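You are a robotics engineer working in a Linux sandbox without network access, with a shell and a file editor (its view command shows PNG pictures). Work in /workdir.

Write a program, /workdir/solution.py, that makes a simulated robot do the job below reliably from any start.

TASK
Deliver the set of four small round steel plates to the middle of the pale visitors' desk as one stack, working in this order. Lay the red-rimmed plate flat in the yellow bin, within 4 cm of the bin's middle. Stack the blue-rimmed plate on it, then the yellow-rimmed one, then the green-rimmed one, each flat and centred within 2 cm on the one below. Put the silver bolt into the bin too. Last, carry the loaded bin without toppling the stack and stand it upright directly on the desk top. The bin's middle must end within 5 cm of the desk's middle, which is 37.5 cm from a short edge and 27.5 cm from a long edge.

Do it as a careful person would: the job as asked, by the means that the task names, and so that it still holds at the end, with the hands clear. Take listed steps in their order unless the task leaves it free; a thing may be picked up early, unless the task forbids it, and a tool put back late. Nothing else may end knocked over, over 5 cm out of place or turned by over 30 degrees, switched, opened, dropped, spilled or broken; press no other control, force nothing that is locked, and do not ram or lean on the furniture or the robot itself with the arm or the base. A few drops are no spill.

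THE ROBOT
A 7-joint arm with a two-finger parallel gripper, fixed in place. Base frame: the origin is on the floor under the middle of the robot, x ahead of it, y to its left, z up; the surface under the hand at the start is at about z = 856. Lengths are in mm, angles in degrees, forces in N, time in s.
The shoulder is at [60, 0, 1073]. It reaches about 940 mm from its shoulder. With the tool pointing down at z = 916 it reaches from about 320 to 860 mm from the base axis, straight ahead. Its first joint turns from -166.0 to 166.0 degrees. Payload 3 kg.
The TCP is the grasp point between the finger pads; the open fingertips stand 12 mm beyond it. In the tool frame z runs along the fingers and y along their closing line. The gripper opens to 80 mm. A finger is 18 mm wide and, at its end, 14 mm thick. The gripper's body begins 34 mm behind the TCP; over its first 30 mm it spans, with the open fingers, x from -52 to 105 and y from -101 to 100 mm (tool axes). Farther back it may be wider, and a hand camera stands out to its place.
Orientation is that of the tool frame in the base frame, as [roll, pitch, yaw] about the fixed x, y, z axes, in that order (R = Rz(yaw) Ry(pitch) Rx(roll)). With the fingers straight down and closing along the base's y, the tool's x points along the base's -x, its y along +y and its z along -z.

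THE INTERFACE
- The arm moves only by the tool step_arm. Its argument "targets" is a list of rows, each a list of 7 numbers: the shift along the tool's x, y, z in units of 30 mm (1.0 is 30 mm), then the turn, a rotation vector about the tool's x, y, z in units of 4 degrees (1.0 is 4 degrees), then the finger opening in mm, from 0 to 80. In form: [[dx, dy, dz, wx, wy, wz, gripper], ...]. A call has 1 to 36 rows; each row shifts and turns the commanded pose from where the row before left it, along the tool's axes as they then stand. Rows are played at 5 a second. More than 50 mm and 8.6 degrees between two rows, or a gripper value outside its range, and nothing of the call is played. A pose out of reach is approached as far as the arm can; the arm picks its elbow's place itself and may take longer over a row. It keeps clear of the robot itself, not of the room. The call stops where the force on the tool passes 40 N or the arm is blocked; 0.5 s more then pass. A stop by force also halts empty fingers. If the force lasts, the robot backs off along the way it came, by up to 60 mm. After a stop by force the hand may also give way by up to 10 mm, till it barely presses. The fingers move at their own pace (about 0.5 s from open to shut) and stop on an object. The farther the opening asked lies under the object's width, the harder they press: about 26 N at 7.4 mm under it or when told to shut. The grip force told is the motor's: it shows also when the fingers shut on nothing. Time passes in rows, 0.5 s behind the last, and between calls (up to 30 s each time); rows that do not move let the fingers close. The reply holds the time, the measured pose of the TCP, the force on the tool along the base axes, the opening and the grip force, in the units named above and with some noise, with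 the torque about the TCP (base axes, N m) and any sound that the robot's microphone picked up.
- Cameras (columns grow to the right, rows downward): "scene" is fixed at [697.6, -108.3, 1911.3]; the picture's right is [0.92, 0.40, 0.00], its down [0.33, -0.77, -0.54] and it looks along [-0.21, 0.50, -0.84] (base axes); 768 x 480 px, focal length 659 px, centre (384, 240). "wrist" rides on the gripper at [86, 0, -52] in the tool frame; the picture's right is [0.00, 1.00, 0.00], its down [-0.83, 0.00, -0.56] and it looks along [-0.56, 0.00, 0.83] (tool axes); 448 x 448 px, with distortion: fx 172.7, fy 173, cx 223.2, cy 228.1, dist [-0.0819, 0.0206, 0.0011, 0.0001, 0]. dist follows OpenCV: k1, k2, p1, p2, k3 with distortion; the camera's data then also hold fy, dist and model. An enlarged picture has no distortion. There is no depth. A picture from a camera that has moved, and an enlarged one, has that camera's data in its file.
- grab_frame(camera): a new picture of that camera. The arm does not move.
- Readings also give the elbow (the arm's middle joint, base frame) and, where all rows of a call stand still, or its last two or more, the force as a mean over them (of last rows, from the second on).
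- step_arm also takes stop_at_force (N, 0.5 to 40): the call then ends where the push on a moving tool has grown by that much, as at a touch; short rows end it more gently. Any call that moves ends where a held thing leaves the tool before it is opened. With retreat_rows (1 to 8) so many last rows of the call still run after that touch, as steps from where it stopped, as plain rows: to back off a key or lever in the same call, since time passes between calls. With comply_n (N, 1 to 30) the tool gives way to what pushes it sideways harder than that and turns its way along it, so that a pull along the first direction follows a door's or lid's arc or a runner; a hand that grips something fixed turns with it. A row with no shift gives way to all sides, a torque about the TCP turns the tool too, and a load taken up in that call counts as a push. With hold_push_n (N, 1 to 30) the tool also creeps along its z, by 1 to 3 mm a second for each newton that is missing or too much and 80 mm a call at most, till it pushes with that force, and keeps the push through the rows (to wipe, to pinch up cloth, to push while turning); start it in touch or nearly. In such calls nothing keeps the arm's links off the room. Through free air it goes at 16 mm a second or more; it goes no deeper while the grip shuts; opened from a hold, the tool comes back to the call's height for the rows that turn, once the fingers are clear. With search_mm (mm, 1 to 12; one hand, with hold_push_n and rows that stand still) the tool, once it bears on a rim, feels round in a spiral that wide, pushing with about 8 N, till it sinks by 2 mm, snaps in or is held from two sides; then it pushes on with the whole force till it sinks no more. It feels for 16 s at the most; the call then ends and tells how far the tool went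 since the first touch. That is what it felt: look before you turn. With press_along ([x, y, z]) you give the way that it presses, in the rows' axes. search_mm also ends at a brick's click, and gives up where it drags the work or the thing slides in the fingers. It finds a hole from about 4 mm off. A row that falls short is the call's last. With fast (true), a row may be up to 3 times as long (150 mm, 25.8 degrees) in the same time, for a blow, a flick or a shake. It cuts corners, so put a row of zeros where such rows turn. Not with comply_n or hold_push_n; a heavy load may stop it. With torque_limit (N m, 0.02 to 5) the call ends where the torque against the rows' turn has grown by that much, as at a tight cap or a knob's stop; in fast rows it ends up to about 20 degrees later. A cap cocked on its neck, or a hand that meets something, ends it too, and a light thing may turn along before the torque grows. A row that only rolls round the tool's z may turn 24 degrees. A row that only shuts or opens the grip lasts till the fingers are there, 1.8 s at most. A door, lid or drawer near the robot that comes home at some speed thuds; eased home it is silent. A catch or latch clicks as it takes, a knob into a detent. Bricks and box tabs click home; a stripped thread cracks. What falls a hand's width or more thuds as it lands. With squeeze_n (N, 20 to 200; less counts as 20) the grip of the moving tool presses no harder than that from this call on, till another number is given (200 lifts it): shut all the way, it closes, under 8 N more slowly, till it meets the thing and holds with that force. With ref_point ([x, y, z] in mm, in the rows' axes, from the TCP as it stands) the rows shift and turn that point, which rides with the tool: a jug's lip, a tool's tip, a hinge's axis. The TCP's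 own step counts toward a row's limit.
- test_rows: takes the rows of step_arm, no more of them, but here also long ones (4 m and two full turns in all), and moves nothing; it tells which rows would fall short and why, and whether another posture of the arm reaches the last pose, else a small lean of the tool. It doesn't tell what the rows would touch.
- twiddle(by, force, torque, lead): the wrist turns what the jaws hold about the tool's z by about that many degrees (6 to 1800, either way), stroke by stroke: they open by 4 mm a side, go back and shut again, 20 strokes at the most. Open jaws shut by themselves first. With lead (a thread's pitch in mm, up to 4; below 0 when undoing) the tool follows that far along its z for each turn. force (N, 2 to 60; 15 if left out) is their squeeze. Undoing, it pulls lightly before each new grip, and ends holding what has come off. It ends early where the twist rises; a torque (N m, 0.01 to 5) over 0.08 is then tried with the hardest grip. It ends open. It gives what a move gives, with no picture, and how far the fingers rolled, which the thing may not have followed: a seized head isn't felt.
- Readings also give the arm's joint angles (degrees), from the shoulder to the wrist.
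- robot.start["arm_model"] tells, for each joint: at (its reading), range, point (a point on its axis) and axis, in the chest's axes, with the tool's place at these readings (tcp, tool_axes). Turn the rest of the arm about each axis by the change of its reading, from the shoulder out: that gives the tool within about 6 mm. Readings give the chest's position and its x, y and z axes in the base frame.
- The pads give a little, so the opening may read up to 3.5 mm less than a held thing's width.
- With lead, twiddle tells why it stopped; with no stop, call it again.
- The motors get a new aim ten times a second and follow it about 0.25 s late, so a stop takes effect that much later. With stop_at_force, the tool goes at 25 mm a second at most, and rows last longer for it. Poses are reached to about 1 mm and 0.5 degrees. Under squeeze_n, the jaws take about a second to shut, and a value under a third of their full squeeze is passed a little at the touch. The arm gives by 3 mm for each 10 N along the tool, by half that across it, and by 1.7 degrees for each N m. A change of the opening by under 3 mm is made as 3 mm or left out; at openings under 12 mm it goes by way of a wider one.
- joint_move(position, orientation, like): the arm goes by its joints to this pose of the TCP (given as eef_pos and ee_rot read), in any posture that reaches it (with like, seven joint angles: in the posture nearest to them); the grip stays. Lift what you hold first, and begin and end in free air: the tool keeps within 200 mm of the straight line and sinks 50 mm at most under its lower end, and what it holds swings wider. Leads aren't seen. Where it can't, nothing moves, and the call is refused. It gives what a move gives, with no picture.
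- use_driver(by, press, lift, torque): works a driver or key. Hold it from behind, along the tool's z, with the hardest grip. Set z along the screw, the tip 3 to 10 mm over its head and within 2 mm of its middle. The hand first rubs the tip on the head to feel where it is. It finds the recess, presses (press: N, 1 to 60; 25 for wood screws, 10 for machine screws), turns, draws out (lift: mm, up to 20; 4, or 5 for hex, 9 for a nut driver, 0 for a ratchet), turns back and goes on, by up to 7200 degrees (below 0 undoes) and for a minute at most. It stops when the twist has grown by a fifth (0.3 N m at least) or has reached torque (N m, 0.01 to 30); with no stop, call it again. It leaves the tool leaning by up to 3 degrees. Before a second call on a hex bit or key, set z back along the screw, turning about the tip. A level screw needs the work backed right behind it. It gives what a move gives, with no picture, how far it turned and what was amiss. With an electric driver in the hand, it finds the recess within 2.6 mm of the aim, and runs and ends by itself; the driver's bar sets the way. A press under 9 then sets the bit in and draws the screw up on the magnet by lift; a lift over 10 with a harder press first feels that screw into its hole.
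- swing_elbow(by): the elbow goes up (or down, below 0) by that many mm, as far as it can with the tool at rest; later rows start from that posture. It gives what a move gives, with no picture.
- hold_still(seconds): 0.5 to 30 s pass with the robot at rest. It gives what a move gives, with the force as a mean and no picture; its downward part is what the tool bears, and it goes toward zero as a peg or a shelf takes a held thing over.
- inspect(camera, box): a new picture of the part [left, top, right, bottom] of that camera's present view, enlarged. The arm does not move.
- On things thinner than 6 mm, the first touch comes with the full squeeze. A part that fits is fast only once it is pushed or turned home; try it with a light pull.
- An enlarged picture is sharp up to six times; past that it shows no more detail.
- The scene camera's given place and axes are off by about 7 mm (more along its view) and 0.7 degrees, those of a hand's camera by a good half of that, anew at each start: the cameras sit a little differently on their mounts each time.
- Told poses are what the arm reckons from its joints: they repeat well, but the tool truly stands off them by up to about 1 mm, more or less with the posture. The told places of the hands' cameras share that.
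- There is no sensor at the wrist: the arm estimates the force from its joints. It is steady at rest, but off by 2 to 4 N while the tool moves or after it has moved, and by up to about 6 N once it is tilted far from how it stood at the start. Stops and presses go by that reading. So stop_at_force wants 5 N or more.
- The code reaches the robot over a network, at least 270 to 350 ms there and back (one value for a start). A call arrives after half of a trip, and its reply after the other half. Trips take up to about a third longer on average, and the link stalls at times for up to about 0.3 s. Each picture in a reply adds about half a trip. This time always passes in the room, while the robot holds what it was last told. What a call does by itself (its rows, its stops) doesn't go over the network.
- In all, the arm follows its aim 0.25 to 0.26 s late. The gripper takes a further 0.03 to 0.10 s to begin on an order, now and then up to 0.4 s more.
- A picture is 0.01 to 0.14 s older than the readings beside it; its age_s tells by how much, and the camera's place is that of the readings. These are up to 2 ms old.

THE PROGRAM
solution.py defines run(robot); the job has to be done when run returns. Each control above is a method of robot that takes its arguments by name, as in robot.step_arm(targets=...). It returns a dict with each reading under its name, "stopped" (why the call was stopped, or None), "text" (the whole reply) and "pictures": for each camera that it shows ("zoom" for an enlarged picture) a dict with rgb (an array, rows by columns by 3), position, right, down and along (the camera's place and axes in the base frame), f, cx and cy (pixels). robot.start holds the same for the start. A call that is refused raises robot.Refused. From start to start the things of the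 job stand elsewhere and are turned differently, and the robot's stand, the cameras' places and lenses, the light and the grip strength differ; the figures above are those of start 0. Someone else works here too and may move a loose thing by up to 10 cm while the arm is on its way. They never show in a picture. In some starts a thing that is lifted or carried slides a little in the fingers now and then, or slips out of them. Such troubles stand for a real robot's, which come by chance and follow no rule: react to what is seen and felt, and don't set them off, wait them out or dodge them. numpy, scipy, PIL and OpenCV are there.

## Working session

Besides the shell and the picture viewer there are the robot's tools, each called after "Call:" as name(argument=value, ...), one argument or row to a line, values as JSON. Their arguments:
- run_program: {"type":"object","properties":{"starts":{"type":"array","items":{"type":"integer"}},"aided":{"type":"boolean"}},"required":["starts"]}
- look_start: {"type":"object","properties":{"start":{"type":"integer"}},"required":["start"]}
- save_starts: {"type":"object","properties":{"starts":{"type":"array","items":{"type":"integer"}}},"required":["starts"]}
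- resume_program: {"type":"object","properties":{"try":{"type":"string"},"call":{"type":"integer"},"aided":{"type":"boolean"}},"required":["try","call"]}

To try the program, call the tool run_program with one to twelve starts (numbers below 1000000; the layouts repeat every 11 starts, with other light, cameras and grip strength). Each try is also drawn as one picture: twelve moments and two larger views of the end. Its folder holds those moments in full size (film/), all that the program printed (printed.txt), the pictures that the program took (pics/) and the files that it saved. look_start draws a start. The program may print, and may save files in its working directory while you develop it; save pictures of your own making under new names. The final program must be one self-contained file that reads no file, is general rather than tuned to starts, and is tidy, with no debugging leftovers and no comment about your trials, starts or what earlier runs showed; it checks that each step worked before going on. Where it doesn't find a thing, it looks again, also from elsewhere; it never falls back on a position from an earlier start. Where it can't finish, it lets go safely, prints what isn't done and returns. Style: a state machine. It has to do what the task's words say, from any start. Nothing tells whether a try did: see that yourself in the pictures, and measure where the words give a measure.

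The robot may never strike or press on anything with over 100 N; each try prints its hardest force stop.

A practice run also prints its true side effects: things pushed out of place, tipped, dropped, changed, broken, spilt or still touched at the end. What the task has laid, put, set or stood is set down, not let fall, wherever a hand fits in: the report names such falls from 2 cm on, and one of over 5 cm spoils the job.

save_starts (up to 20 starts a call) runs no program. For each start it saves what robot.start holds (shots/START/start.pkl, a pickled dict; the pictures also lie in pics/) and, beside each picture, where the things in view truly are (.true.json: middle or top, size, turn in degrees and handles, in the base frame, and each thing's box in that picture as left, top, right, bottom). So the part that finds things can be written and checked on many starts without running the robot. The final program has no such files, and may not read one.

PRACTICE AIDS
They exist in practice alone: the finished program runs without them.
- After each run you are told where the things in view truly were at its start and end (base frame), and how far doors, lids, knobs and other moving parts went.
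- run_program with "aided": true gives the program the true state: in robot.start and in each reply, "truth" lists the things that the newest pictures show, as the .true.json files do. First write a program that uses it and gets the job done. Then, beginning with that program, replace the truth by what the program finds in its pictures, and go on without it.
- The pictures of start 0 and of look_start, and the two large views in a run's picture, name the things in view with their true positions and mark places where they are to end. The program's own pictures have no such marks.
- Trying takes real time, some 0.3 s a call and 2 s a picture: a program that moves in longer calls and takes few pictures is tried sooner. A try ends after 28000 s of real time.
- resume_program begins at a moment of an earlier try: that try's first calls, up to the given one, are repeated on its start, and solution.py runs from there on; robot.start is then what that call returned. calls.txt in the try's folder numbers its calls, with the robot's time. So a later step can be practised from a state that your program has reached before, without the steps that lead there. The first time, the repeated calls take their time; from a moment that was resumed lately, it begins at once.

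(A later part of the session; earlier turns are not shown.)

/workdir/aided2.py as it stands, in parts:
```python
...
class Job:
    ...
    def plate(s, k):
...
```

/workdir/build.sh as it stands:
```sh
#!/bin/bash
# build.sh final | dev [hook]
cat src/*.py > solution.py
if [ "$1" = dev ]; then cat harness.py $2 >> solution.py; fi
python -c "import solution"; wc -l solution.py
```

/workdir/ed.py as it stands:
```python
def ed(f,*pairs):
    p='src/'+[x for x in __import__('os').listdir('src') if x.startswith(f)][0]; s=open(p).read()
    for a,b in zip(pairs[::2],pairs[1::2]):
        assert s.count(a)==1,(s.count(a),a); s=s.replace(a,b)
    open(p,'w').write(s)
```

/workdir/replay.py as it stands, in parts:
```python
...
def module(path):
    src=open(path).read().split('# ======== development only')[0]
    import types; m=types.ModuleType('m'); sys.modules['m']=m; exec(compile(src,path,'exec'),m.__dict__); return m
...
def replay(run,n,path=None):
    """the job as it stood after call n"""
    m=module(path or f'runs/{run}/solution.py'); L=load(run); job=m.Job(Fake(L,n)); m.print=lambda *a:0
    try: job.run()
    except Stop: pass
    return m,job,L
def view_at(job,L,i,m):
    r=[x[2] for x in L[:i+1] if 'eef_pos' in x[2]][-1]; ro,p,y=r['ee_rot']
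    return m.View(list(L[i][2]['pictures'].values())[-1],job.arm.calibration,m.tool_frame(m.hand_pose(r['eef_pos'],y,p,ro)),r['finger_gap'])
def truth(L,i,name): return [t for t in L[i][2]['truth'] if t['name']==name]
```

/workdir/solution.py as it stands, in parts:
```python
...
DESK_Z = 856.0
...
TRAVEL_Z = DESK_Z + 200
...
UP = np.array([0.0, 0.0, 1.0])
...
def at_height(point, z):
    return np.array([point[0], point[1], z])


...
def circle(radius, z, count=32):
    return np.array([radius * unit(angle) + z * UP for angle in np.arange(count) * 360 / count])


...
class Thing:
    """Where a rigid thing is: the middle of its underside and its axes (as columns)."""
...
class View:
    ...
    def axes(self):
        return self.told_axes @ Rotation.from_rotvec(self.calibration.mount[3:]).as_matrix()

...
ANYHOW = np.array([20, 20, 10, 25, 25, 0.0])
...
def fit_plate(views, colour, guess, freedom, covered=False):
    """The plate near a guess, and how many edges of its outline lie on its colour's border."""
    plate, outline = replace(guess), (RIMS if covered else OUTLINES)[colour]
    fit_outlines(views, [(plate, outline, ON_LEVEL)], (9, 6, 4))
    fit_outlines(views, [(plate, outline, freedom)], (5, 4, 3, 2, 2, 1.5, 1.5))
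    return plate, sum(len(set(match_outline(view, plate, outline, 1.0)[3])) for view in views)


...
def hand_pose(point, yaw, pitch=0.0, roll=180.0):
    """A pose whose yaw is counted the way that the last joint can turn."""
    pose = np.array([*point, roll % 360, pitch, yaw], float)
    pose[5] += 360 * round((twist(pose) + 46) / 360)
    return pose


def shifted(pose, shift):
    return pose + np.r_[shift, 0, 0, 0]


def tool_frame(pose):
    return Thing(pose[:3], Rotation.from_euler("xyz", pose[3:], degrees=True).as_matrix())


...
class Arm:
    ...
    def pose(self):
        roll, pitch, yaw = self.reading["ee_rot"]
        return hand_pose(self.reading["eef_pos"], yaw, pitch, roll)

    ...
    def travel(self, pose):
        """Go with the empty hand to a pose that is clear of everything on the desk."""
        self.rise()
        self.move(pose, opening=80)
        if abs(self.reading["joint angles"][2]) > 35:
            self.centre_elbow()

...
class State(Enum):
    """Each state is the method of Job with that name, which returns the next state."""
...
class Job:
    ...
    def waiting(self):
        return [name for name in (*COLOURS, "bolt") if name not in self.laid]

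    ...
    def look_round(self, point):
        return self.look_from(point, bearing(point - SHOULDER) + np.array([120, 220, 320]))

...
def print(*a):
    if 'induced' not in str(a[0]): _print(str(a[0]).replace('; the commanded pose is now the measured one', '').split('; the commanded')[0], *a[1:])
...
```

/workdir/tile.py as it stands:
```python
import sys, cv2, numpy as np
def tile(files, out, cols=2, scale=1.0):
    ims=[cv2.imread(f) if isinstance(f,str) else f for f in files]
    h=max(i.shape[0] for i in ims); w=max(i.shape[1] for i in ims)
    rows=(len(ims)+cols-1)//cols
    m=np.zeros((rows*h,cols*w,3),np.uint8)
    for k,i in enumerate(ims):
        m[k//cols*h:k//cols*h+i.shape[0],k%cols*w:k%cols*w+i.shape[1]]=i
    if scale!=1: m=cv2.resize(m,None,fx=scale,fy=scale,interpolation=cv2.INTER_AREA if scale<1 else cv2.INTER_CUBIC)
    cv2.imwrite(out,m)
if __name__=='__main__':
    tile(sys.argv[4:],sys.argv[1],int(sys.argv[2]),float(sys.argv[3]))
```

```bash
cd /workdir; cat src/e_job.py
```

```text
# ---------------------------------------------------------------- the job

class State(Enum):
    """Each state is the method of Job with that name, which returns the next state."""
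    FIND_DESK = "find_desk"
    SURVEY = "survey"
    DECIDE = "decide"
    SEARCH = "search"
    APPROACH = "approach"
    DRAG = "drag"
    GRIP = "grip"
    CARRY = "carry"
    SET_DOWN = "set_down"
    INSPECT = "inspect"
    GRIP_BIN = "grip_bin"
    CARRY_BIN = "carry_bin"
    RECOVER = "recover"
    GIVE_UP = "give_up"
    END = "end"


class Job:
    # x, y and height from the desk's middle, yaw from the desk's, and pitch
    SURVEY_POSES = ((-110, 0, 340, 180, 0), (0, -130, 300, 270, -10), (70, 0, 260, 330, -25), (-70, 110, 320, 120, 0))
    MOST_VISITS = 12   # of one state for one thing

    def __init__(self, robot):
        self.arm = Arm(robot)
        self.desk = self.tray = self.scale = self.clutter = None
        self.things = {}       # where the plates and the bolt were last known to be
        self.unsure = []       # which of them have to be looked for
        self.laid = []         # which of them have been set down in their places
        self.name = "desk"     # what is being worked on
        self.holding = False
        self.blocked = False   # the held thing didn't get to its place
        self.lean = 0          # of the hand on the thing
        self.aim = None        # the pose to grip at or to let go at
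        self.target = None     # where the held thing is to lie
        self.visits = Counter()

    def run(self):
        state = State.FIND_DESK
        while state is not State.END:
            self.visits[state, self.name] += 1
            if self.visits[state, self.name] > self.MOST_VISITS:
                state = State.GIVE_UP
            try:
                state = getattr(self, state.value)()
            except Trouble as trouble:
                print(f"{state.value} ({self.name}): {trouble}")
                state = State.END if state is State.GIVE_UP else State.RECOVER
        self.report()

    # ---- what is known

    def in_bin(self, thing):
        return (np.abs(self.tray.local(thing.origin)[:2]) < [98, 73]).all()

    def ground(self, thing):
        if self.in_bin(thing):
            return self.tray.origin[2] + BIN_FLOOR
        x, y, _ = self.scale.local(thing.origin)
        return DESK_Z + SCALE_HEIGHT * (SCALE_BOX[0] < x < SCALE_BOX[1] and SCALE_BOX[2] < y < SCALE_BOX[3])

    def stack(self):
        return [name for name in self.laid if name in COLOURS]

    def waiting(self):
        return [name for name in (*COLOURS, "bolt") if name not in self.laid]

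    def strays(self):
        """Plates that lie in the bin but are no part of the stack."""
        return [name for name in COLOURS if name not in self.laid and name in self.things and self.in_bin(self.things[name])]

    def delivered(self):
        return apart(self.tray.origin, self.desk.origin) < 25 and self.tray.origin[2] == DESK_Z

    def points(self, but=(), above=0.0):
        """Points on all that stands on the desk."""
        parts = [kind_of(name).points @ thing.axes.T + thing.origin for name, thing in self.things.items() if name not in but]
        points = np.vstack(parts + [self.scale.at(skin(SCALE_BOX, 7)), self.clutter] + [self.tray.at(BIN_POINTS)] * ("bin" not in but))
        return points[points[:, 2] > above]

    def move_bin_to(self, tray):
        """Note a new place of the bin; what lies in it has gone along."""
        if tray.tilt < 4:
            level = min(DESK_Z, DESK_Z + SCALE_HEIGHT, key=lambda z: abs(z - tray.origin[2]))
            tray = Thing(at_height(tray.origin, level), turned(tray.yaw))
        for name, thing in self.things.items():
            if self.tray and self.in_bin(thing):
                self.things[name] = Thing(tray.at(self.tray.local(thing.origin)), tray.axes @ self.tray.axes.T @ thing.axes)
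        self.tray = tray

    def settled(self, plate):
        """A measured plate, laid flat on the ground or on other plates where it nearly is."""
        ground = self.ground(plate)
        level = ground + PLATE_HEIGHT * max(0, round((plate.origin[2] - ground + 1) / PLATE_HEIGHT))
        return Thing(at_height(plate.origin, level), np.eye(3)) if plate.tilt < 7 else plate

    # ---- looking

    def viewpoint(self, point, yaw):
        x, y, height = self.desk.local(at_height(point, TRAVEL_Z) + 35 * unit(yaw))
        return hand_pose(self.desk.at([*np.clip((x, y), -DESK_HALF, DESK_HALF - 75), height]), yaw)

    def look_from(self, point, yaws):
        """Whole and enlarged pictures of a point from some sides."""
        views = []
        for yaw in yaws:
            self.arm.travel(self.viewpoint(point, yaw))
            views += self.arm.look_closely(point)
        return views[::2], views[1::2]

    def look_round(self, point):
        return self.look_from(point, bearing(point - SHOULDER) + np.array([120, 220, 320]))

    def look_over_desk(self, attempt):
        """Pictures of the whole desk, from other places at each attempt."""
        views = []
        for x, y, height, yaw, pitch in self.SURVEY_POSES:
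            place = self.desk.at([x, y, height]) + 40 * (attempt > 1) * unit(140 * attempt)
            self.arm.travel(hand_pose(place, self.desk.yaw + yaw, pitch))
            views.append(self.arm.look())
        return views

    def see_bolt(self, zoom, guess):
        return fit_bolt(zoom.without(self.points(["bolt"], guess[2] + 3)), guess)

    def see_again(self, name):
        """A thing near its last place, from where the hand is; a plate behind the bin's wall is taken to be there."""
        thing = self.things[name]
        if name == "bolt":
            return self.see_bolt(self.arm.look_closely(thing.origin)[1], thing.origin)
        view = self.arm.look()
        unhidden = view.without(self.points([name], thing.origin[2] + 2 * PLATE_HEIGHT))
        if self.in_bin(thing) and unhidden.sample(view.clear, thing.at(PLATE.points)[None])[1].mean() < 0.7:
            return thing
        plate, support = fit_plate([view], name, thing, ON_LEVEL)
        return plate if support >= 25 else find_plate([view], name, thing, (130, 130), [thing.origin[2]], ON_LEVEL)

    def pick_out_plate(self, views):
        plate = find_plate(views, self.name, self.desk, DESK_HALF, DESK_Z + PLATE_HEIGHT * np.arange(6), ANYHOW)
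        if plate is None:
            return None
        plate, support = fit_plate(self.look_round(plate.origin)[1], self.name, plate, ANYHOW)
        return self.settled(plate) if support >= 45 else None

    def pick_out_bolt(self, views):
        for level in (DESK_Z, self.tray.origin[2] + BIN_FLOOR, DESK_Z + SCALE_HEIGHT):
            others = self.points(["bolt"], level + 3)
            for guess in bolt_guesses([view.without(others) for view in views], self.desk, level):
                if self.ground(Thing(guess, np.eye(3))) != level:
                    continue
                for yaw in bearing(guess - SHOULDER) + np.array([180, 300]):
                    bolt = self.see_bolt(self.look_from(guess, [yaw])[1][0], guess)
                    if bolt:
                        return bolt
        return None

    # ---- choosing poses

    def grips(self, thing):
        """Ways to take the thing in hand, as (cost, pose, yaw, lean)."""
        if self.name == "bolt":
            yaws = [(thing.yaw + side + skew, abs(skew) / 3) for side in (0, 180) for skew in (0, -15, 15, -30, 30, -42, 42)]
            leans, final = (0, 15, -15, 25, -25, -32, -38), self.tray.yaw + 270
        else:
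            yaws = [(self.tray.yaw + turn, 0) for turn in range(0, 360, 10)]
            leans, final = (0, 12, -12, 22, -22), self.tray.yaw + 90
        options = []
        for (yaw, cost), lean in itertools.product(yaws, leans):
            pose = grip_pose(kind_of(self.name), thing, yaw, lean)
            cost += abs(pose[5] - hand_pose(self.tray.origin, final)[5]) / 40 + (12 + abs(lean) / 3) * (lean != 0)
            options.append((cost, pose, yaw, lean))
        return options

    def places_in_bin(self):
        """Ways to lay the held thing in its place, as (cost, pose, place)."""
        if self.name == "bolt":
            spots = [*itertools.product(range(-64, -44, 4), range(-38, -18, 4), (0, 4), (-20, -10, 0, 10, 20)),
                     *itertools.product(range(-60, 61, 10), range(-50, 51, 10), (10, 19), (-45, 0, 45, 90))]
            places = [(drop ** 2 / 8, self.tray.at([x, y, BIN_FLOOR + drop]), 270 + turn) for x, y, drop, turn in spots]
        else:
            place = self.things[self.stack()[-1]].at(PLATE_HEIGHT * UP) if self.stack() else self.tray.at(STACK_PLACE)
            places = [(abs(turn) / 2, place, 90 + turn) for turn in (0, -8, 8, -16, 16)]
        return [self.way_to_lay(cost, place, self.tray.yaw + turn) for cost, place, turn in places]

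    def free_places(self, near):
        """Ways to put the thing in hand aside on the desk, where it is easy to take."""
        spots = plan_grid(self.desk, DESK_HALF - 100, 25, DESK_Z).reshape(-1, 3)
        room = apart(self.points([self.name], DESK_Z + 8)[::5, None], spots).min(0)
        yaw = self.arm.pose[5]
        return [self.way_to_lay(apart(spot, near) / 40 + max(0, 150 - free) / 5 + abs(turn) / 30, spot, yaw + turn)
                for spot, free in zip(spots, room) for turn in (0, -45, 45)
                if free > 55 and overreach(hand_pose(spot + 100 * UP, 0)) < -10]

    def way_to_lay(self, cost, place, yaw):
        thing = Thing(place, turned(yaw))
        return cost, grip_pose(kind_of(self.name), thing, yaw, self.lean), thing

    def presses(self, plate):
        """Ways to set the shut fingertips on a plate's hub, as (cost, pose)."""
        spots = np.vstack([PLATE_HEIGHT * UP, circle(10, PLATE_HEIGHT, 6), circle(18, PLATE_HEIGHT, 12)])
        options = []
        for spot, turn, roll in itertools.product(spots, range(0, 180, 15), (0, -8, 8, -15, 15)):
            pose = hand_pose(plate.at(spot), self.tray.yaw + 90 + turn, roll=180 + roll)
            pose = shifted(pose, 14 * unit(abs(roll))[1] * UP - 12 * tool_frame(pose).axes[:, 2])
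            options.append((np.linalg.norm(spot[:2]) / 4 + abs(roll) / 3 + turn / 90, pose))
        return options

    def drag_ends(self, plate):
        """Where one short drag could bring a plate, the best first: toward free ground, round other plates."""
        others = np.reshape([self.things[name].origin for name in COLOURS if name in self.things and name != self.name], (-1, 3))
        ends = plate.origin + np.vstack([circle(length, 0, 24) for length in (12, 24, 36)])
        if self.in_bin(plate):
            goal = self.tray.at(SIDING if apart(others, self.tray.origin).min(initial=999) < 90 else STACK_PLACE)
            ends = self.tray.at(np.clip(self.tray.local(ends), (-68, -43, 0), (68, 43, 99)))
        else:
            goal = min(self.free_places(plate.origin), key=lambda option: option[0])[2].origin

        def overlap(point):
            return np.maximum(0, 2 * FLANGE_RADIUS - apart(others, point)).sum()

        return sorted(ends, key=lambda end: apart(end, goal) + overlap(end) + overlap((end + plate.origin) / 2))[:20]

    def wall_grip(self, tray):
        return grip_pose(replace(PLATE, tips=-12), Thing(tray.at(WALL_GRIP), tray.axes), tray.yaw + 180, 0)

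    # ---- the states

    def find_desk(self):
        start = self.arm.robot.start["pictures"]
        views = [self.arm.view(start["wrist"]), View(start["scene"], Calibration())]
        self.desk = find_desk(views)
        for side in (115, 230, 345):
            if self.desk is None:
                here = self.arm.pose[:3]
                self.arm.travel(hand_pose(here, bearing(here - SHOULDER) + side))
                views.append(self.arm.look())
                self.desk = find_desk([views[1], views[-1]])
        return State.SURVEY if self.desk else State.GIVE_UP

    def survey(self):
        """See the whole desk, and learn the camera's error from what the views have in common."""
        views = self.look_over_desk(self.visits[State.SURVEY, self.name])
        desk = find_desk(views)
        if desk is None:
            return State.SURVEY
        self.desk = desk
        balance_colours(views, desk)
        fit_outlines(views, [(desk, OUTLINES["desk"], UPRIGHT)], (30, 20, 12, 8, 5))
        plates = {name: find_plate(views, name, desk, DESK_HALF, [DESK_Z], ON_LEVEL) for name in COLOURS if name not in self.laid}
        plates = {name: plate for name, plate in plates.items() if plate}
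        models = [(desk, OUTLINES["desk"], UPRIGHT)] + [(plate, OUTLINES[name], ON_LEVEL) for name, plate in plates.items()]
        fit_outlines(views, models, (8, 6, 4, 3, 2, 2), calibrate=True)
        tray = find_bin(views, desk)
        if tray is None:
            return State.SURVEY
        self.move_bin_to(tray)
        self.things.update(plates)
        self.scale = self.scale or self.tray
        self.clutter = np.empty((0, 3))
        self.clutter = find_clutter(views, desk, self.points())
        if "bolt" not in self.things:
            bolt = self.pick_out_bolt(views)
            self.things.update({"bolt": bolt} if bolt else {})
        self.unsure += [name for name in self.waiting() if name not in self.things]
        return State.INSPECT

    def decide(self):
        if self.tray.tilt > 0:
            self.name = "bin"
            return State.GRIP_BIN
        if self.unsure:
            self.name = self.unsure[0]
            return State.SEARCH
        if self.waiting():
            self.name = max(self.strays(), key=lambda name: self.things[name].origin[2], default=self.waiting()[0])
            return State.APPROACH
        self.name = "bin"
        return State.END if self.delivered() else State.GRIP_BIN

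    def search(self):
        """Look for a thing from several sides: round its last place, then all over the desk."""
        pick_out = self.pick_out_bolt if self.name == "bolt" else self.pick_out_plate
        last, attempt = self.things.get(self.name), self.visits[State.SEARCH, self.name]
        found = last and pick_out(self.look_round(last.origin)[0])
        found = found or pick_out(self.look_over_desk(attempt + 1))
        if found is None:
            return State.SEARCH
        self.things[self.name] = found
        self.unsure = [name for name in self.unsure if name != self.name]
        if self.name == "bolt" and self.in_bin(found):
            self.laid.append("bolt")
        return State.INSPECT

    def approach(self):
        """Come down over the thing in stages, and see at each that it is still there."""
        kind, thing = kind_of(self.name), self.things[self.name]
        option = Room(self.desk, self.points([self.name])).choose(self.grips(thing), hand_boxes(kind.opening))
        if option is None:
            return State.SEARCH if self.name == "bolt" else State.DRAG
        _, self.aim, yaw, self.lean = option
        normal = thing.axes[:, 2]
        self.arm.travel(np.r_[at_height(self.aim[:3] + 60 * normal, TRAVEL_Z), self.aim[3:]])
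        for height in kind.stages:
            seen = self.see_again(self.name)
            if seen is None:
                raise Trouble("it isn't where it was")
            self.things[self.name] = seen
            if apart(seen.origin, thing.origin) > 7:
                return State.APPROACH
            self.aim = grip_pose(kind, seen, yaw, self.lean)
            if height:
                self.arm.move(shifted(self.aim, height * normal), opening=kind.opening, step=height / 2 + 10)
        return State.GRIP

    def drag(self):
        """Slide a plate that the fingers can't get round to where they can."""
        plate = self.things[self.name]
        points, presses = self.points([self.name]), self.presses(plate)
        for end in self.drag_ends(plate):
            shift = at_height(end - plate.origin, 0)
            sinking = (plate.origin[2] - self.ground(plate)) * UP * (plate.tilt > 0)
            option = Room(self.desk, np.vstack([points, points - shift + sinking])).choose(presses, hand_boxes(0), wanted=6)
            if option:
                break
        else:
            raise Trouble("there is no room for the hand")
        pose = option[1]
        self.arm.travel(np.r_[at_height(pose, TRAVEL_Z), pose[3:]])
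        self.arm.move(shifted(pose, 25 * UP), opening=0, step=25)
        self.arm.feel_to(shifted(pose, -5 * UP), slack=25)
        self.arm.wipe(shift)
        self.arm.move(shifted(self.arm.pose, 30 * UP), step=10)
        self.things[self.name] = replace(plate, origin=plate.origin + shift)
        return State.SEARCH

    def grip(self):
        self.arm.feel_to(self.aim, slack=3.5)
        self.arm.set_fingers(0)
        self.check_grip(kind_of(self.name).widths)
        self.holding, self.blocked = True, False
        return State.CARRY

    def check_grip(self, widths):
        if not widths[0] < self.arm.gap < widths[1]:
            raise Slipped(f"the fingers are {self.arm.gap:.0f} mm apart")

    def carry(self):
        """Bring the held thing over its place or, if it can't go there yet, over a free spot."""
        kind = kind_of(self.name)
        load = tool_frame(grip_pose(kind, Thing(np.zeros(3), np.eye(3)), 0, self.lean)).local(kind.points)
        boxes = np.vstack([hand_boxes(kind.release), np.c_[load.min(0), load.max(0)][None]])
        option = None
        if self.name == self.waiting()[0] and self.strays() in ([], [self.name]) and self.lean == 0 and not self.blocked:
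            options = self.places_in_bin()
            level = min(place.origin[2] for *_, place in options)
            option = Room(self.desk, self.points([self.name], level + 2)).choose(options, boxes)
            if option is None and self.stack():
                self.laid.remove(self.stack()[-1])
        room = Room(self.desk, self.points([self.name]))
        option = option or room.choose(self.free_places(self.arm.pose[:3]), boxes, wanted=20)
        if option is None:
            return State.GIVE_UP
        _, self.aim, self.target = option
        way = room.route(self.arm.pose, self.aim, boxes, self.tray.at(PORCH) if self.in_bin(self.target) else None)
        self.arm.move(*way)
        self.check_grip(kind.widths)
        return State.SET_DOWN

    def set_down(self):
        self.arm.feel_to(shifted(self.aim, -0.5 * UP), slack=6)
        self.check_grip(kind_of(self.name).widths)
        self.arm.set_fingers(kind_of(self.name).release)
        self.holding = False
        self.things[self.name] = Thing(at_height(self.target.origin, self.ground(self.target)), self.target.axes) \
            if self.name == "bolt" else self.target
        if not self.in_bin(self.target):
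            return State.DECIDE
        self.laid.append(self.name)
        return State.INSPECT

    def inspect(self):
        """See where the bin is, and whether all that was laid in it lies as it should."""
        views, zooms = self.look_from(self.tray.at(STACK_PLACE) + 20 * UP, self.tray.yaw + np.array([90, 180]))
        tray, support = fit_bin(views, self.tray, np.array([20, 20, 6, 3, 3, 6]))
        if support < 400:
            return State.SURVEY
        self.move_bin_to(tray)
        if self.tray.tilt > 0:
            return State.DECIDE
        self.measure_stack(zooms)
        self.judge_stack()
        if "bolt" in self.laid:
            guess = self.things["bolt"].origin
            bolt = self.see_bolt(self.arm.look_closely(guess)[1], guess)
            if bolt and self.in_bin(bolt):
                self.things["bolt"] = bolt
            else:
                self.doubt("bolt")
        return State.DECIDE

    def measure_stack(self, views):
        """Find the stacked plates anew from the top down; one that doesn't show lies under the next."""
        upper = None
        for name in reversed(self.stack()):
            last = self.things[name]
            level = last.origin[2]
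            strays = [self.things[stray].origin for stray in self.strays()]
            if upper or any(apart(stray, last.origin) < 50 and stray[2] > level - 8 for stray in strays):
                under = at_height((upper or last).origin, level)
                guesses = [Thing(place, np.eye(3)) for place in (last.origin, *under + circle(12, 0, 6))]
                plate, support = max((fit_plate(views, name, guess, ON_LEVEL, covered=True) for guess in guesses),
                                     key=lambda fit: fit[1])
                upper = self.things[name] = plate if support >= 14 else Thing(under, np.eye(3))
                continue
            plate = find_plate(views, name, self.tray, (100, 76), [level], ANYHOW)
            if plate and plate.tilt < 7 and abs(plate.origin[2] - level) < 6:
                upper = self.things[name] = fit_plate(views, name, Thing(at_height(plate.origin, level), np.eye(3)), ON_LEVEL)[0]
            else:
                self.doubt(name)

    def judge_stack(self):
        """A plate that lies off the middle of what is below has to be laid anew, and so have those on it."""
        stack = self.stack()
        places = [self.tray.origin] + [self.things[name].origin for name in stack]
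        for index in range(len(stack)):
            if apart(places[index], places[index + 1]) > (14 if index else 36):
                self.laid = [name for name in self.laid if name not in stack[index:]]
                return

    def doubt(self, name):
        self.laid.remove(name)
        self.unsure.append(name)

    def grip_bin(self):
        pose, normal = self.wall_grip(self.tray), self.tray.axes[:, 2]
        self.arm.travel(np.r_[at_height(pose, TRAVEL_Z), pose[3:]])
        self.arm.move(shifted(pose, 70 * normal), opening=20, step=30)
        tray, support = fit_bin([self.arm.look()], self.tray, UPRIGHT)
        if support < 150 or apart(tray.origin, self.tray.origin) > 7:
            return State.INSPECT
        self.arm.move(shifted(pose, 40 * normal), step=15)
        self.arm.feel_to(pose, slack=3)
        self.arm.set_fingers(0)
        self.check_grip(WALL_WIDTHS)
        self.holding = True
        return State.CARRY_BIN

    def carry_bin(self):
        """Carry the bin slowly and low to the desk's middle, turned so that it and the hand have room there."""
        load = tool_frame(self.wall_grip(self.tray)).local(self.tray.at(BIN_POINTS))
        boxes = np.vstack([hand_boxes(20), np.c_[load.min(0), load.max(0)][None]])
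        places = [(abs(turn) / 4 + shift / 2, Thing(self.desk.origin + shift * unit(side), turned(self.tray.yaw + turn)))
                  for turn in range(-30, 31, 5) for shift, side in [(0, 0)] + [(15, side) for side in range(0, 360, 60)]]
        room = Room(self.desk, self.points([*self.things, "bin"]))
        option = room.choose([(cost, self.wall_grip(place), place) for cost, place in places], boxes, wanted=25)
        if option is None:
            return State.GIVE_UP
        _, goal, place = option
        height = DESK_Z + SCALE_HEIGHT * (self.tray.origin[2] > DESK_Z) + 15
        lifted, over = (self.wall_grip(Thing(at_height(tray.origin, height), turned(tray.yaw))) for tray in (self.tray, place))
        self.arm.move(lifted, step=3, turn=1.5)
        self.check_grip(WALL_WIDTHS)
        self.arm.move(over, step=10, turn=1.5)
        self.arm.move(goal, goal, goal, step=3)
        self.check_grip(WALL_WIDTHS)
        self.arm.set_fingers(20)
        self.holding = False
        self.move_bin_to(place)
        self.arm.move(shifted(goal, 45 * UP), step=10)
        return State.INSPECT

    def recover(self):
        """Put aside what is still held, get the hand clear, and find out how things lie now."""
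        if self.holding and self.name != "bin":
            kind = kind_of(self.name)
            if kind.widths[0] < self.arm.gap < kind.widths[1]:
                self.blocked = True
                return State.CARRY
            self.things[self.name] = Thing(at_height(self.arm.pose, DESK_Z), np.eye(3))
        self.let_go()
        if self.clutter is None:
            return State.SURVEY if self.desk else State.FIND_DESK
        if self.name == "bin":
            return State.SURVEY
        return State.SEARCH if self.name in self.waiting() else State.INSPECT

    def let_go(self):
        """Lower what is held till it rests, open the fingers and take the hand away."""
        if self.holding and self.arm.gap > 1:
            height = WALL_GRIP[2] if self.name == "bin" else kind_of(self.name).tips + 12
            self.arm.feel_to(np.r_[at_height(self.arm.pose, DESK_Z + height), self.arm.pose[3:]], slack=np.inf)
        if self.arm.opening == 0:
            self.arm.set_fingers(min(80, self.arm.gap + 12))
        self.holding = False
        self.arm.rise()

    def give_up(self):
        self.let_go()
        return State.END

    def report(self):
        missing = [f"the {name} isn't in the bin" if name == "bolt" else f"the {name}-rimmed plate isn't stacked"
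                   for name in self.waiting()]
        if self.tray is None or not self.delivered():
            missing.append("the bin doesn't stand at the desk's middle")
        print("Not done: " + "; ".join(missing) if missing else "Done: the loaded bin stands at the desk's middle.")


def run(robot):
    Job(robot).run()
```

```bash
cd /workdir; cat harness.py hook_drop.py ed.py lg.py replay.py; ls runs; ls runs | wc -l
```

```text
# ======== development only
import pickle, time, traceback
LOG, NOTES = [], []
class Recorder:
    def __init__(s, robot): s.r = robot; s.start = robot.start; s.Refused = robot.Refused; LOG.append(('start', {}, robot.start)); s.tag = ''
    def __getattr__(s, n):
        def call(**kw):
            r = getattr(s.r, n)(**kw); LOG.append((n + ':' + s.tag, kw, r)); return r
        return call
def _spy(name, fmt):
    f = globals()[name]
    def g(*a, **k):
        r = f(*a, **k); NOTES.append('    %s %s' % (name, fmt(a, r))); return r
    globals()[name] = g
def _t(t): return None if t is None else (t.origin.round(1).tolist(), round(t.yaw), round(float(t.tilt), 1))
_spy('fit_plate', lambda a, r: (a[1], len(a[0]), _t(r[0]), r[1]))
_spy('fit_bin', lambda a, r: (len(a[0]), _t(r[0]), r[1]))
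_spy('fit_bolt', lambda a, r: _t(r))
_spy('bolt_guesses', lambda a, r: np.round(r).tolist())
_print = print
def print(*a):
    if 'induced' not in str(a[0]): _print(str(a[0]).replace('; the commanded pose is now the measured one', '').split('; the commanded')[0], *a[1:])
def run(robot):
    rec = Recorder(robot); job = Job(rec); seq = []
    for st in State:
        if st is State.END: continue
        def w(st=st, f=getattr(job, st.value)):
            rec.tag = st.value + '_' + job.name; t0 = time.process_time()
            NOTES.append('%6.1f call %d %s %s pose %s gap %.1f' % (job.arm.reading['time'], len(LOG) - 1, st.value, job.name, job.arm.pose.round().astype(int).tolist(), job.arm.gap))
            if st.value in ('search', 'survey', 'give_up', 'drag', 'set_down'): seq.append({'search': '?', 'drag': '~', 'set_down': '_'}.get(st.value, st.value) + job.name[:3])
            try: return f()
            except Trouble as e: NOTES.append('  TROUBLE %s at %s' % (e, job.arm.pose.round().astype(int).tolist())); raise
        setattr(job, st.value, w)
    globals().get('HOOK', lambda j: 0)(job)
    try: job.run(); print(round(job.arm.reading['time']), 's', *seq[1:])
    except Exception: print(traceback.format_exc()[-900:])
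    finally:
        open('notes.txt', 'w').write('\n'.join(NOTES))
        if True:
            for tag, kw, r in LOG:
                for c in r.get('pictures', {}).values(): c['rgb'] = None
            pickle.dump(LOG, open('log.pkl', 'wb'))

DROPS = ('red', 'blue', 'yellow', 'green', 'bolt', 'bin')
ZONE = (-140, -25)
def HOOK(job):
    import random
    arm, play, done = job.arm, job.arm.play, set()
    rec = arm.robot
    def where(tag):
        r = rec.grab_frame(camera='wrist'); T = r.get('truth', [])
        P = [(t['name'][:1], job.tray.local(np.array(t['centre'], float)).round().astype(int).tolist(), t['tilt']) for t in T if t['name'] in ('stop disc', 'bolt', 'worn end mill bin')]
        s = tag + ' -> ' + ' '.join('%s%d,%d,%d/%d' % (p[0], *p[1], p[2]) for p in P if abs(p[1][0]) < 220 and abs(p[1][1]) < 200 and (tag[:3] == 'bin' or p[0] != 'w'))
        print(s); NOTES.append('  DROP ' + s)
    def hooked(rows, **options):
        name = job.name
        if name in DROPS and name not in done and job.holding and rec.tag.startswith('carry') and len(rows) > 8 and (name == 'bin' or job.in_bin(job.target)):
            if name == 'bin':
                if abs(rows[0][2]) > 0.05: return play(rows, **options)
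                k = random.randrange(4, len(rows) - 4); x = k * 10
            else:
                x = random.uniform(*ZONE); f = tool_frame(arm.pose); xs = []
                for r in rows:
                    f = Thing(f.at(np.array(r[:3]) * 30), f.axes @ Rotation.from_rotvec(np.array(r[3:6]) * 4, degrees=True).as_matrix()); xs.append(job.tray.local(f.origin)[0])
                k = max([i for i in range(len(xs)) if xs[i] < x], default=0) + 2
            done.add(name); gap = 14 if name == 'bin' else kind_of(name).release
            rows = (rows + [[0] * 7] * 3)
            try: play(rows[:k] + [[*r[:6], gap] for r in rows[k:k + 2]])
            except Trouble as e:
                if arm.gap < 1: raise
            arm.move(shifted(arm.pose, 90 * UP), opening=gap); where('%s@%d' % (name, x)); job.holding = True; arm.set_fingers(0)
            raise Slipped('induced')
        return play(rows, **options)
    arm.play = hooked
def ed(f,*pairs):
    p='src/'+[x for x in __import__('os').listdir('src') if x.startswith(f)][0]; s=open(p).read()
    for a,b in zip(pairs[::2],pairs[1::2]):
        assert s.count(a)==1,(s.count(a),a); s=s.replace(a,b)
    open(p,'w').write(s)
import glob,pickle,sys,cv2,numpy as np
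from tile import tile
def load(run,pics=True):
    L=pickle.load(open(f'runs/{run}/log.pkl','rb'))
    F=sorted(glob.glob(f'runs/{run}/pics/*.png'),key=lambda f:(int(f.split('/')[-1].split('_')[0]),f))
    for i,(tag,kw,r) in enumerate(L):
        for k,c in sorted(r.get('pictures',{}).items()):
            f=F.pop(0); assert k in f,(k,f)
            if pics: c['rgb']=cv2.imread(f)[...,::-1].copy()
    return L
if __name__=='__main__':
    # lg.py run calls|prefix cols scale
    ims=[]
    for run in sys.argv[1].split(','):
        for i,(tag,kw,r) in enumerate(load(run)):
            if any((p.isdigit() and int(p)==i) or ('-' in p and int(p.split('-')[0])<=i<=int(p.split('-')[1])) or tag.startswith(p) for p in sys.argv[2].split(',')):
                for k,c in r.get('pictures',{}).items():
                    im=cv2.resize(np.ascontiguousarray(c['rgb'][...,::-1]),(448,448),interpolation=cv2.INTER_AREA); cv2.putText(im,'%s %d %s'%(run[9:],i,tag.split(':')[-1]),(4,14),0,.5,(255,0,255),1); ims.append(im)
    tile(ims,'/tmp/t.png',int(sys.argv[3]),float(sys.argv[4]))
import sys,numpy as np,cv2,importlib.util
from lg import load
from tile import tile
np.set_printoptions(suppress=True,linewidth=200,precision=1)
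class Stop(BaseException): pass
def module(path):
    src=open(path).read().split('# ======== development only')[0]
    import types; m=types.ModuleType('m'); sys.modules['m']=m; exec(compile(src,path,'exec'),m.__dict__); return m
class Fake:
    class Refused(Exception): pass
    def __init__(s,L,n): s.L=L; s.i=0; s.n=n; s.start=L[0][2]
    def __getattr__(s,name):
        def call(**kw):
            if s.i>=s.n or s.i+1>=len(s.L): raise Stop
            s.i+=1; assert s.L[s.i][0].startswith(name+':'),(s.i,name,s.L[s.i][0]); return s.L[s.i][2]
        return call
def replay(run,n,path=None):
    """the job as it stood after call n"""
    m=module(path or f'runs/{run}/solution.py'); L=load(run); job=m.Job(Fake(L,n)); m.print=lambda *a:0
    try: job.run()
    except Stop: pass
    return m,job,L
def view_at(job,L,i,m):
    r=[x[2] for x in L[:i+1] if 'eef_pos' in x[2]][-1]; ro,p,y=r['ee_rot']
    return m.View(list(L[i][2]['pictures'].values())[-1],job.arm.calibration,m.tool_frame(m.hand_pose(r['eef_pos'],y,p,ro)),r['finger_gap'])
def truth(L,i,name): return [t for t in L[i][2]['truth'] if t['name']==name]
002_start0
003_start0
004_start0
005_start0
006_start8
007_start0
008_start0
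008_start1
008_start2
009_start0
009_start2
010_start10
010_start11
010_start12
010_start13
010_start14
010_start3
010_start4
010_start5
010_start6
010_start7
010_start8
010_start9
011_start0
012_start1
012_start10
012_start2
012_start3
012_start4
012_start5
012_start6
012_start7
012_start8
012_start9
013_start1
013_start10
013_start15
013_start16
013_start17
013_start18
013_start19
013_start20
013_start21
013_start22
013_start25
013_start8
014_start8
015_start8
016_start25
017_start22
018_start15
018_start16
018_start18
018_start21
018_start22
55
```

```bash
cd /workdir; grep -n -v "fit_bin\|bolt" runs/018_start15/notes.txt | sed -n 1,110p | cut -c1-170
```

```text
1:   0.0 call 0 find_desk desk pose [313, 242, 1246, 180, 0, 180] gap 79.9
2:   0.0 call 0 survey desk pose [313, 242, 1246, 180, 0, 180] gap 79.9
3:    fit_plate ('red', 4, ([537.0, 455.0, 856.0], 0, 0.0), 120)
4:    fit_plate ('red', 4, ([338.1, 692.9, 856.0], 0, 0.0), 20)
5:    fit_plate ('red', 4, ([507.1, 489.9, 856.0], 0, 0.0), 20)
6:    fit_plate ('blue', 4, ([470.6, 330.9, 856.0], 0, 0.0), 107)
7:    fit_plate ('blue', 4, ([466.2, 374.9, 856.0], 0, 0.0), 15)
8:    fit_plate ('blue', 4, ([504.7, 364.3, 856.0], 0, 0.0), 9)
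9:    fit_plate ('yellow', 4, ([348.3, 343.5, 856.0], 0, 0.0), 106)
10:    fit_plate ('yellow', 4, ([571.6, 329.8, 856.0], 0, 0.0), 26)
11:    fit_plate ('yellow', 4, ([609.0, 363.5, 856.0], 0, 0.0), 30)
12:    fit_plate ('green', 4, ([469.6, 167.7, 856.0], 0, 0.0), 146)
13:    fit_plate ('green', 4, ([471.3, 215.5, 856.0], 0, 0.0), 14)
14:    fit_plate ('green', 4, ([447.9, 206.8, 856.0], 0, 0.0), 17)
21:  23.7 call 11 inspect desk pose [654, 466, 1055, 180, 0, 218] gap 79.9
23:  32.5 call 17 decide desk pose [615, 262, 1056, 180, 0, 225] gap 79.9
24:  32.5 call 17 approach red pose [615, 262, 1056, 180, 0, 225] gap 79.9
25:    fit_plate ('red', 1, ([535.1, 455.8, 856.0], 0, 0.0), 66)
26:    fit_plate ('red', 1, ([535.2, 455.7, 856.0], 0, 0.0), 54)
27:    fit_plate ('red', 1, ([535.2, 456.0, 856.0], 0, 0.0), 41)
28:  41.1 call 23 grip red pose [535, 456, 889, 180, 0, 135] gap 54.0
29:  45.1 call 25 carry red pose [535, 456, 876, 180, 0, 134] gap 36.4
30:  DROP red@-112 -> s-109,15,24/65 s-115,168,-13/0 b147,129,-10/0
31:  TROUBLE induced at [618, 262, 1034, 180, 0, 135]
32:  54.4 call 29 recover red pose [618, 262, 1034, 180, 0, 135] gap 0.0
33:  56.7 call 31 search red pose [618, 263, 1055, 180, 0, 135] gap 12.1
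34:    fit_plate ('red', 3, ([577.5, 220.5, 905.3], 0, 16.1), 53)
35:    fit_plate ('red', 3, ([615.5, 235.6, 902.2], -1, 11.3), 29)
36:    fit_plate ('red', 3, ([589.8, 256.9, 896.1], 0, 31.5), 28)
37:    fit_plate ('red', 3, ([577.1, 222.4, 905.5], -2, 18.7), 48)
38:  83.9 call 49 inspect red pose [612, 209, 1056, 180, 0, 343] gap 79.9
40:  95.4 call 55 decide red pose [617, 264, 1056, 180, 0, 225] gap 79.9
41:  95.4 call 55 approach red pose [617, 264, 1056, 180, 0, 225] gap 79.9
42:    fit_plate ('red', 1, ([576.6, 223.2, 905.5], -2, 18.7), 29)
43:    fit_plate ('red', 1, ([576.7, 223.7, 905.5], -2, 18.7), 34)
44:    fit_plate ('red', 1, ([574.0, 221.3, 905.5], -2, 18.7), 23)
45:    fit_plate ('red', 1, ([580.0, 226.5, 905.5], 0, 0.0), 12)
46:    fit_plate ('red', 1, ([594.9, 268.6, 905.5], 0, 0.0), 10)
47:    fit_plate ('red', 1, ([558.8, 213.9, 905.5], 0, 0.0), 21)
48:  TROUBLE it isn't where it was at [568, 217, 937, 183, 18, 225]
49: 102.2 call 61 recover red pose [568, 217, 937, 183, 18, 225] gap 54.0
50: 104.5 call 62 search red pose [568, 217, 1057, 183, 18, 226] gap 54.0
51:    fit_plate ('red', 3, ([583.3, 228.8, 897.0], -16, 58.4), 115)
52:    fit_plate ('red', 3, ([590.8, 246.9, 855.6], -1, 14.7), 34)
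53:    fit_plate ('red', 3, ([614.8, 232.5, 896.4], 1, 22.5), 30)
54:    fit_plate ('red', 3, ([584.8, 230.8, 896.3], -21, 65.6), 130)
55: 133.2 call 80 inspect red pose [616, 219, 1056, 180, 0, 344] gap 79.9
57: 145.0 call 86 decide red pose [618, 265, 1056, 180, 0, 225] gap 79.9
58: 145.0 call 86 approach red pose [618, 265, 1056, 180, 0, 225] gap 79.9
59:    fit_plate ('red', 1, ([585.2, 230.6, 896.3], -21, 65.6), 36)
60:  TROUBLE the arm fell short of its aim at [533, 181, 1026, 198, -64, 384]
61: 159.6 call 90 recover red pose [533, 181, 1026, 198, -64, 384] gap 54.0
62: 161.0 call 91 search red pose [533, 181, 1055, 198, -64, 384] gap 54.0
63:  TROUBLE the arm fell short of its aim at [537, 174, 1055, 221, -39, 341]
64: 164.1 call 93 recover red pose [537, 174, 1055, 221, -39, 341] gap 79.9
65: 164.1 call 93 search red pose [537, 174, 1055, 221, -39, 341] gap 79.9
66:    fit_plate ('red', 3, ([584.3, 230.1, 896.3], -24, 63.1), 130)
67:    fit_plate ('red', 3, ([588.2, 245.9, 855.7], -3, 22.4), 34)
68:    fit_plate ('red', 3, ([617.2, 229.2, 898.0], -2, 18.8), 29)
69:    fit_plate ('red', 3, ([584.8, 230.9, 896.1], -25, 65.6), 130)
70: 204.1 call 112 inspect red pose [619, 220, 1057, 180, 0, 344] gap 79.9
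72: 215.7 call 118 decide red pose [619, 266, 1056, 180, 0, 225] gap 79.9
73: 215.7 call 118 approach red pose [619, 266, 1056, 180, 0, 225] gap 79.9
74:    fit_plate ('red', 1, ([585.2, 230.7, 896.1], -25, 65.6), 38)
75:  TROUBLE the arm fell short of its aim at [533, 179, 1024, 200, -64, 383]
76: 230.4 call 122 recover red pose [533, 179, 1024, 200, -64, 383] gap 54.0
77: 231.7 call 123 search red pose [533, 180, 1056, 200, -64, 383] gap 54.0
78:  TROUBLE the arm fell short of its aim at [537, 174, 1053, 222, -40, 342]
79: 234.7 call 125 recover red pose [537, 174, 1053, 222, -40, 342] gap 79.9
80: 234.7 call 125 search red pose [537, 174, 1053, 222, -40, 342] gap 79.9
81:    fit_plate ('red', 3, ([583.0, 229.0, 896.3], -22, 58.0), 116)
82:    fit_plate ('red', 3, ([588.5, 244.6, 855.8], -2, 21.8), 34)
83:    fit_plate ('red', 3, ([617.2, 230.9, 898.0], 0, 14.9), 29)
84:    fit_plate ('red', 3, ([584.6, 230.8, 896.0], -28, 65.6), 130)
85: 275.2 call 144 inspect red pose [616, 219, 1055, 180, 0, 344] gap 79.9
87: 286.9 call 150 decide red pose [619, 266, 1055, 180, 0, 225] gap 79.9
88: 286.9 call 150 approach red pose [619, 266, 1055, 180, 0, 225] gap 79.9
89:    fit_plate ('red', 1, ([585.3, 230.6, 896.0], -28, 65.6), 37)
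90:  TROUBLE the arm fell short of its aim at [533, 179, 1016, 201, -64, 382]
91: 301.3 call 154 recover red pose [533, 179, 1016, 201, -64, 382] gap 54.0
92: 302.6 call 155 search red pose [534, 179, 1056, 201, -63, 382] gap 54.0
93:  TROUBLE the arm fell short of its aim at [537, 174, 1053, 222, -39, 340]
94: 305.7 call 157 recover red pose [537, 174, 1053, 222, -39, 340] gap 79.9
95: 305.7 call 157 search red pose [537, 174, 1053, 222, -39, 340] gap 79.9
96:    fit_plate ('red', 3, ([584.2, 229.8, 895.9], -21, 61.9), 128)
97:    fit_plate ('red', 3, ([589.0, 245.2, 854.9], -1, 21.1), 35)
98:    fit_plate ('red', 3, ([617.3, 230.1, 897.4], 0, 15.5), 26)
99:    fit_plate ('red', 3, ([584.8, 231.0, 896.0], -24, 65.6), 126)
100: 345.5 call 176 inspect red pose [617, 220, 1056, 180, 0, 344] gap 79.9
102: 357.1 call 182 decide red pose [618, 266, 1055, 180, 0, 225] gap 79.9
103: 357.1 call 182 approach red pose [618, 266, 1055, 180, 0, 225] gap 79.9
104:    fit_plate ('red', 1, ([585.3, 231.0, 896.0], -24, 65.6), 38)
105:  TROUBLE the arm fell short of its aim at [533, 181, 1023, 200, -64, 383]
106: 371.6 call 186 recover red pose [533, 181, 1023, 200, -64, 383] gap 54.0
107: 372.9 call 187 search red pose [533, 181, 1056, 199, -64, 383] gap 54.0
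108:  TROUBLE the arm fell short of its aim at [538, 174, 1054, 222, -40, 342]
109: 375.9 call 189 recover red pose [538, 174, 1054, 222, -40, 342] gap 79.9
110: 375.9 call 189 search red pose [538, 174, 1054, 222, -40, 342] gap 79.9
111:    fit_plate ('red', 3, ([584.1, 229.7, 896.2], -20, 61.7), 121)
112:    fit_plate ('red', 3, ([588.7, 245.1, 856.1], -3, 22.1), 33)
113:    fit_plate ('red', 3, ([615.4, 230.2, 895.8], -1, 21.4), 29)
114:    fit_plate ('red', 3, ([584.8, 231.0, 896.0], -23, 65.6), 130)
115: 416.2 call 208 inspect red pose [618, 220, 1057, 180, 0, 344] gap 79.9
117: 427.9 call 214 decide red pose [618, 266, 1056, 180, 0, 225] gap 79.9
118: 427.9 call 214 approach red pose [618, 266, 1056, 180, 0, 225] gap 79.9
119:    fit_plate ('red', 1, ([585.0, 230.5, 896.0], -23, 65.6), 38)
120:  TROUBLE the arm fell short of its aim at [534, 180, 1024, 199, -64, 383]
121: 442.4 call 218 recover red pose [534, 180, 1024, 199, -64, 383] gap 54.0
122: 443.7 call 219 search red pose [533, 180, 1056, 199, -64, 383] gap 54.0
123:  TROUBLE the arm fell short of its aim at [538, 174, 1053, 222, -40, 342]
```

```bash
cd /workdir; cat > /tmp/e1.py <<'EOF'
from ed import ed
ed('a', '''        return np.degrees(np.arccos(min(1.0, self.axes[2, 2])))
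''', '''        return np.degrees(np.arccos(np.clip(self.axes[2, 2], -1, 1)))

    @property
    def level(self):
        return self.tilt < 1
''')
ed('c', '''def find_plate(views, colour''', '''def fit_leaning_plate(views, colour, guess):
    """The same for a plate that may lean steeply, to any side."""
    leans = [guess.axes, *Rotation.from_rotvec(circle(55, 0, 8), degrees=True).as_matrix()]
    fits = [fit_plate(views, colour, Thing(guess.origin, axes), ANYHOW) for axes in leans]
    return fit_plate(views, colour, max(fits, key=lambda fit: fit[1])[0], ANYHOW)


def find_plate(views, colour''')
ed('e', '''        plate, support = fit_plate(self.look_round(plate.origin)[1], self.name, plate, ANYHOW)
''', '''        plate, support = fit_leaning_plate(self.look_round(plate.origin)[1], self.name, plate)
''',
'''        if tray.tilt < 4:
''', '''        if tray.tilt < 4 or self.waiting():
''',
'''        if self.tray.tilt > 0:
            self.name = "bin"
            return State.GRIP_BIN
        if self.unsure:''', '''        if self.unsure:''',
'''        if self.tray.tilt > 0:
            return State.DECIDE''', '''        if not self.tray.level:
            return State.DECIDE''',
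'''< 25 and self.tray.origin[2] == DESK_Z''', '''< 25 and self.tray.level and self.tray.origin[2] == DESK_Z''',
'''(plate.tilt > 0)''', '''(not plate.level)''',
'''            leans, final = (0, 12, -12, 22, -22), self.tray.yaw + 90
''', '''            leans, final = (0, 12, -12, 22, -22, 32, -32), self.tray.yaw + 90
''',
'''            cost += abs(pose[5] - hand_pose(self.tray.origin, final)[5]) / 40 + (12 + abs(lean) / 3) * (lean != 0)
            options.append((cost, pose, yaw, lean))
''', '''            slant = 180 - tool_frame(pose).tilt
            cost += abs(pose[5] - hand_pose(self.tray.origin, final)[5]) / 40 + (12 + abs(lean) / 3) * (lean != 0)
            if slant < 45:
                options.append((cost + max(0, slant - 30), pose, yaw, lean))
''',
'''        normal = thing.axes[:, 2]
        self.arm.travel(np.r_[at_height(self.aim[:3] + 60 * normal, TRAVEL_Z), self.aim[3:]])
''', '''        self.arm.travel(np.r_[at_height(self.aim, TRAVEL_Z), self.aim[3:]])
''',
'''shifted(self.aim, height * normal), opening=kind.opening''', '''shifted(self.aim, height * UP), opening=kind.opening''')
EOF
PYTHONPATH=. python /tmp/e1.py; ./build.sh final
cat > t13.py <<'EOF'
from replay import *
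import time
m0,job,L=replay('018_start15',49)
m=module('solution.py')
views=[view_at(job,L,i,m) for i in range(32,50) if 'zoom' in L[i][2].get('pictures',{})][-3:]
g=m.Thing(np.array([577.5,220.5,905.3]),np.eye(3))
t=time.time(); p,s=m.fit_leaning_plate(views,'red',g); print(p.origin,p.tilt,s,time.time()-t)
print([ (t['centre'],t['tilt']) for t in truth(L,49,'stop disc')])
EOF
python t13.py; grep -h DROP runs/018*/notes.txt
```

```text
1299 solution.py
  DROP red@-112 -> s-109,15,24/65 s-115,168,-13/0 b147,129,-10/0
  DROP red@-65 -> s-45,15,10/0 s-195,89,-13/0
  DROP bin@140 -> s-52,156,1/6 s-195,89,-13/0 w-9,142,28/6
  DROP red@-81 -> s-65,14,9/0 s-188,160,-13/0 s-198,50,-13/0
  DROP bin@190 -> s-190,160,-13/0 s-200,51,-13/0 w26,199,28/7
  DROP blue@-91 -> s-20,15,9/0 s-69,22,9/0 s-214,15,-13/0
  DROP bin@60 -> s-25,86,9/0 s-75,94,9/0 s-214,16,-13/0 w-7,72,34/0
  DROP yellow@-105 -> s-14,18,9/0 s-15,19,21/0 s-169,46,-13/180 s-208,-59,-13/0
  DROP red@-73 -> s-50,15,9/0 s-215,87,-13/0
  DROP blue@-89 -> s-22,16,9/0 s-62,17,16/15 s-216,88,-13/0
  DROP bin@40 -> s-25,68,9/0 s-66,70,15/14 s-216,88,-13/0 w-4,53,34/0
  DROP yellow@-123 -> s-12,8,10/0 s-12,8,22/0 s-122,-4,17/136 s-197,-142,6/0 b-137,16,9/0Traceback (most recent call last):
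  File "/workdir/t13.py", line 3, in <module>
    m0,job,L=replay('018_start15',49)
             ~~~~~~^^^^^^^^^^^^^^^^^^
  File "/workdir/replay.py", line 20, in replay
    try: job.run()
         ~~~~~~~^^
  File "runs/018_start15/solution.py", line 825, in run
    state = getattr(self, state.value)()
  File "runs/018_start15/solution.py", line 1260, in recover
    self.let_go()
    ~~~~~~~~~~~^^
  File "runs/018_start15/solution.py", line 1271, in let_go
    self.arm.feel_to(np.r_[at_height(self.arm.pose, DESK_Z + height), self.arm.pose[3:]], slack=np.inf)
    ~~~~~~~~~~~~~~~~^^^^^^^^^^^^^^^^^^^^^^^^^^^^^^^^^^^^^^^^^^^^^^^^^^^^^^^^^^^^^^^^^^^^^^^^^^^^^^^^^^^
  File "runs/018_start15/solution.py", line 664, in feel_to
    self.move(pose, step=4, stop_at_force=8)
    ~~~~~~~~~^^^^^^^^^^^^^^^^^^^^^^^^^^^^^^^
  File "runs/018_start15/solution.py", line 656, in move
    self.play([[*a.local(b.origin) / 30, *Rotation.from_matrix(a.axes.T @ b.axes).as_rotvec(degrees=True) / 4,
    ~~~~~~~~~^^^^^^^^^^^^^^^^^^^^^^^^^^^^^^^^^^^^^^^^^^^^^^^^^^^^^^^^^^^^^^^^^^^^^^^^^^^^^^^^^^^^^^^^^^^^^^^^^
                self.opening] for a, b in zip(frames, frames[1:])], **options)
                ^^^^^^^^^^^^^^^^^^^^^^^^^^^^^^^^^^^^^^^^^^^^^^^^^^^^^^^^^^^^^^
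  File "runs/018_start15/solution.py", line 644, in play
    self.reading = self.robot.step_arm(targets=np.array(rows[first:first + 36], float).tolist(), **options)
                   ~~~~~~~~~~~~~~~~~~~^^^^^^^^^^^^^^^^^^^^^^^^^^^^^^^^^^^^^^^^^^^^^^^^^^^^^^^^^^^^^^^^^^^^^
  File "/workdir/replay.py", line 15, in call
    s.i+=1; assert s.L[s.i][0].startswith(name+':'),(s.i,name,s.L[s.i][0]); return s.L[s.i][2]
                   ~~~~~~~~~~~~~~~~~~~~~~^^^^^^^^^^
AssertionError: (28, 'step_arm', 'grab_frame:carry_red')
```

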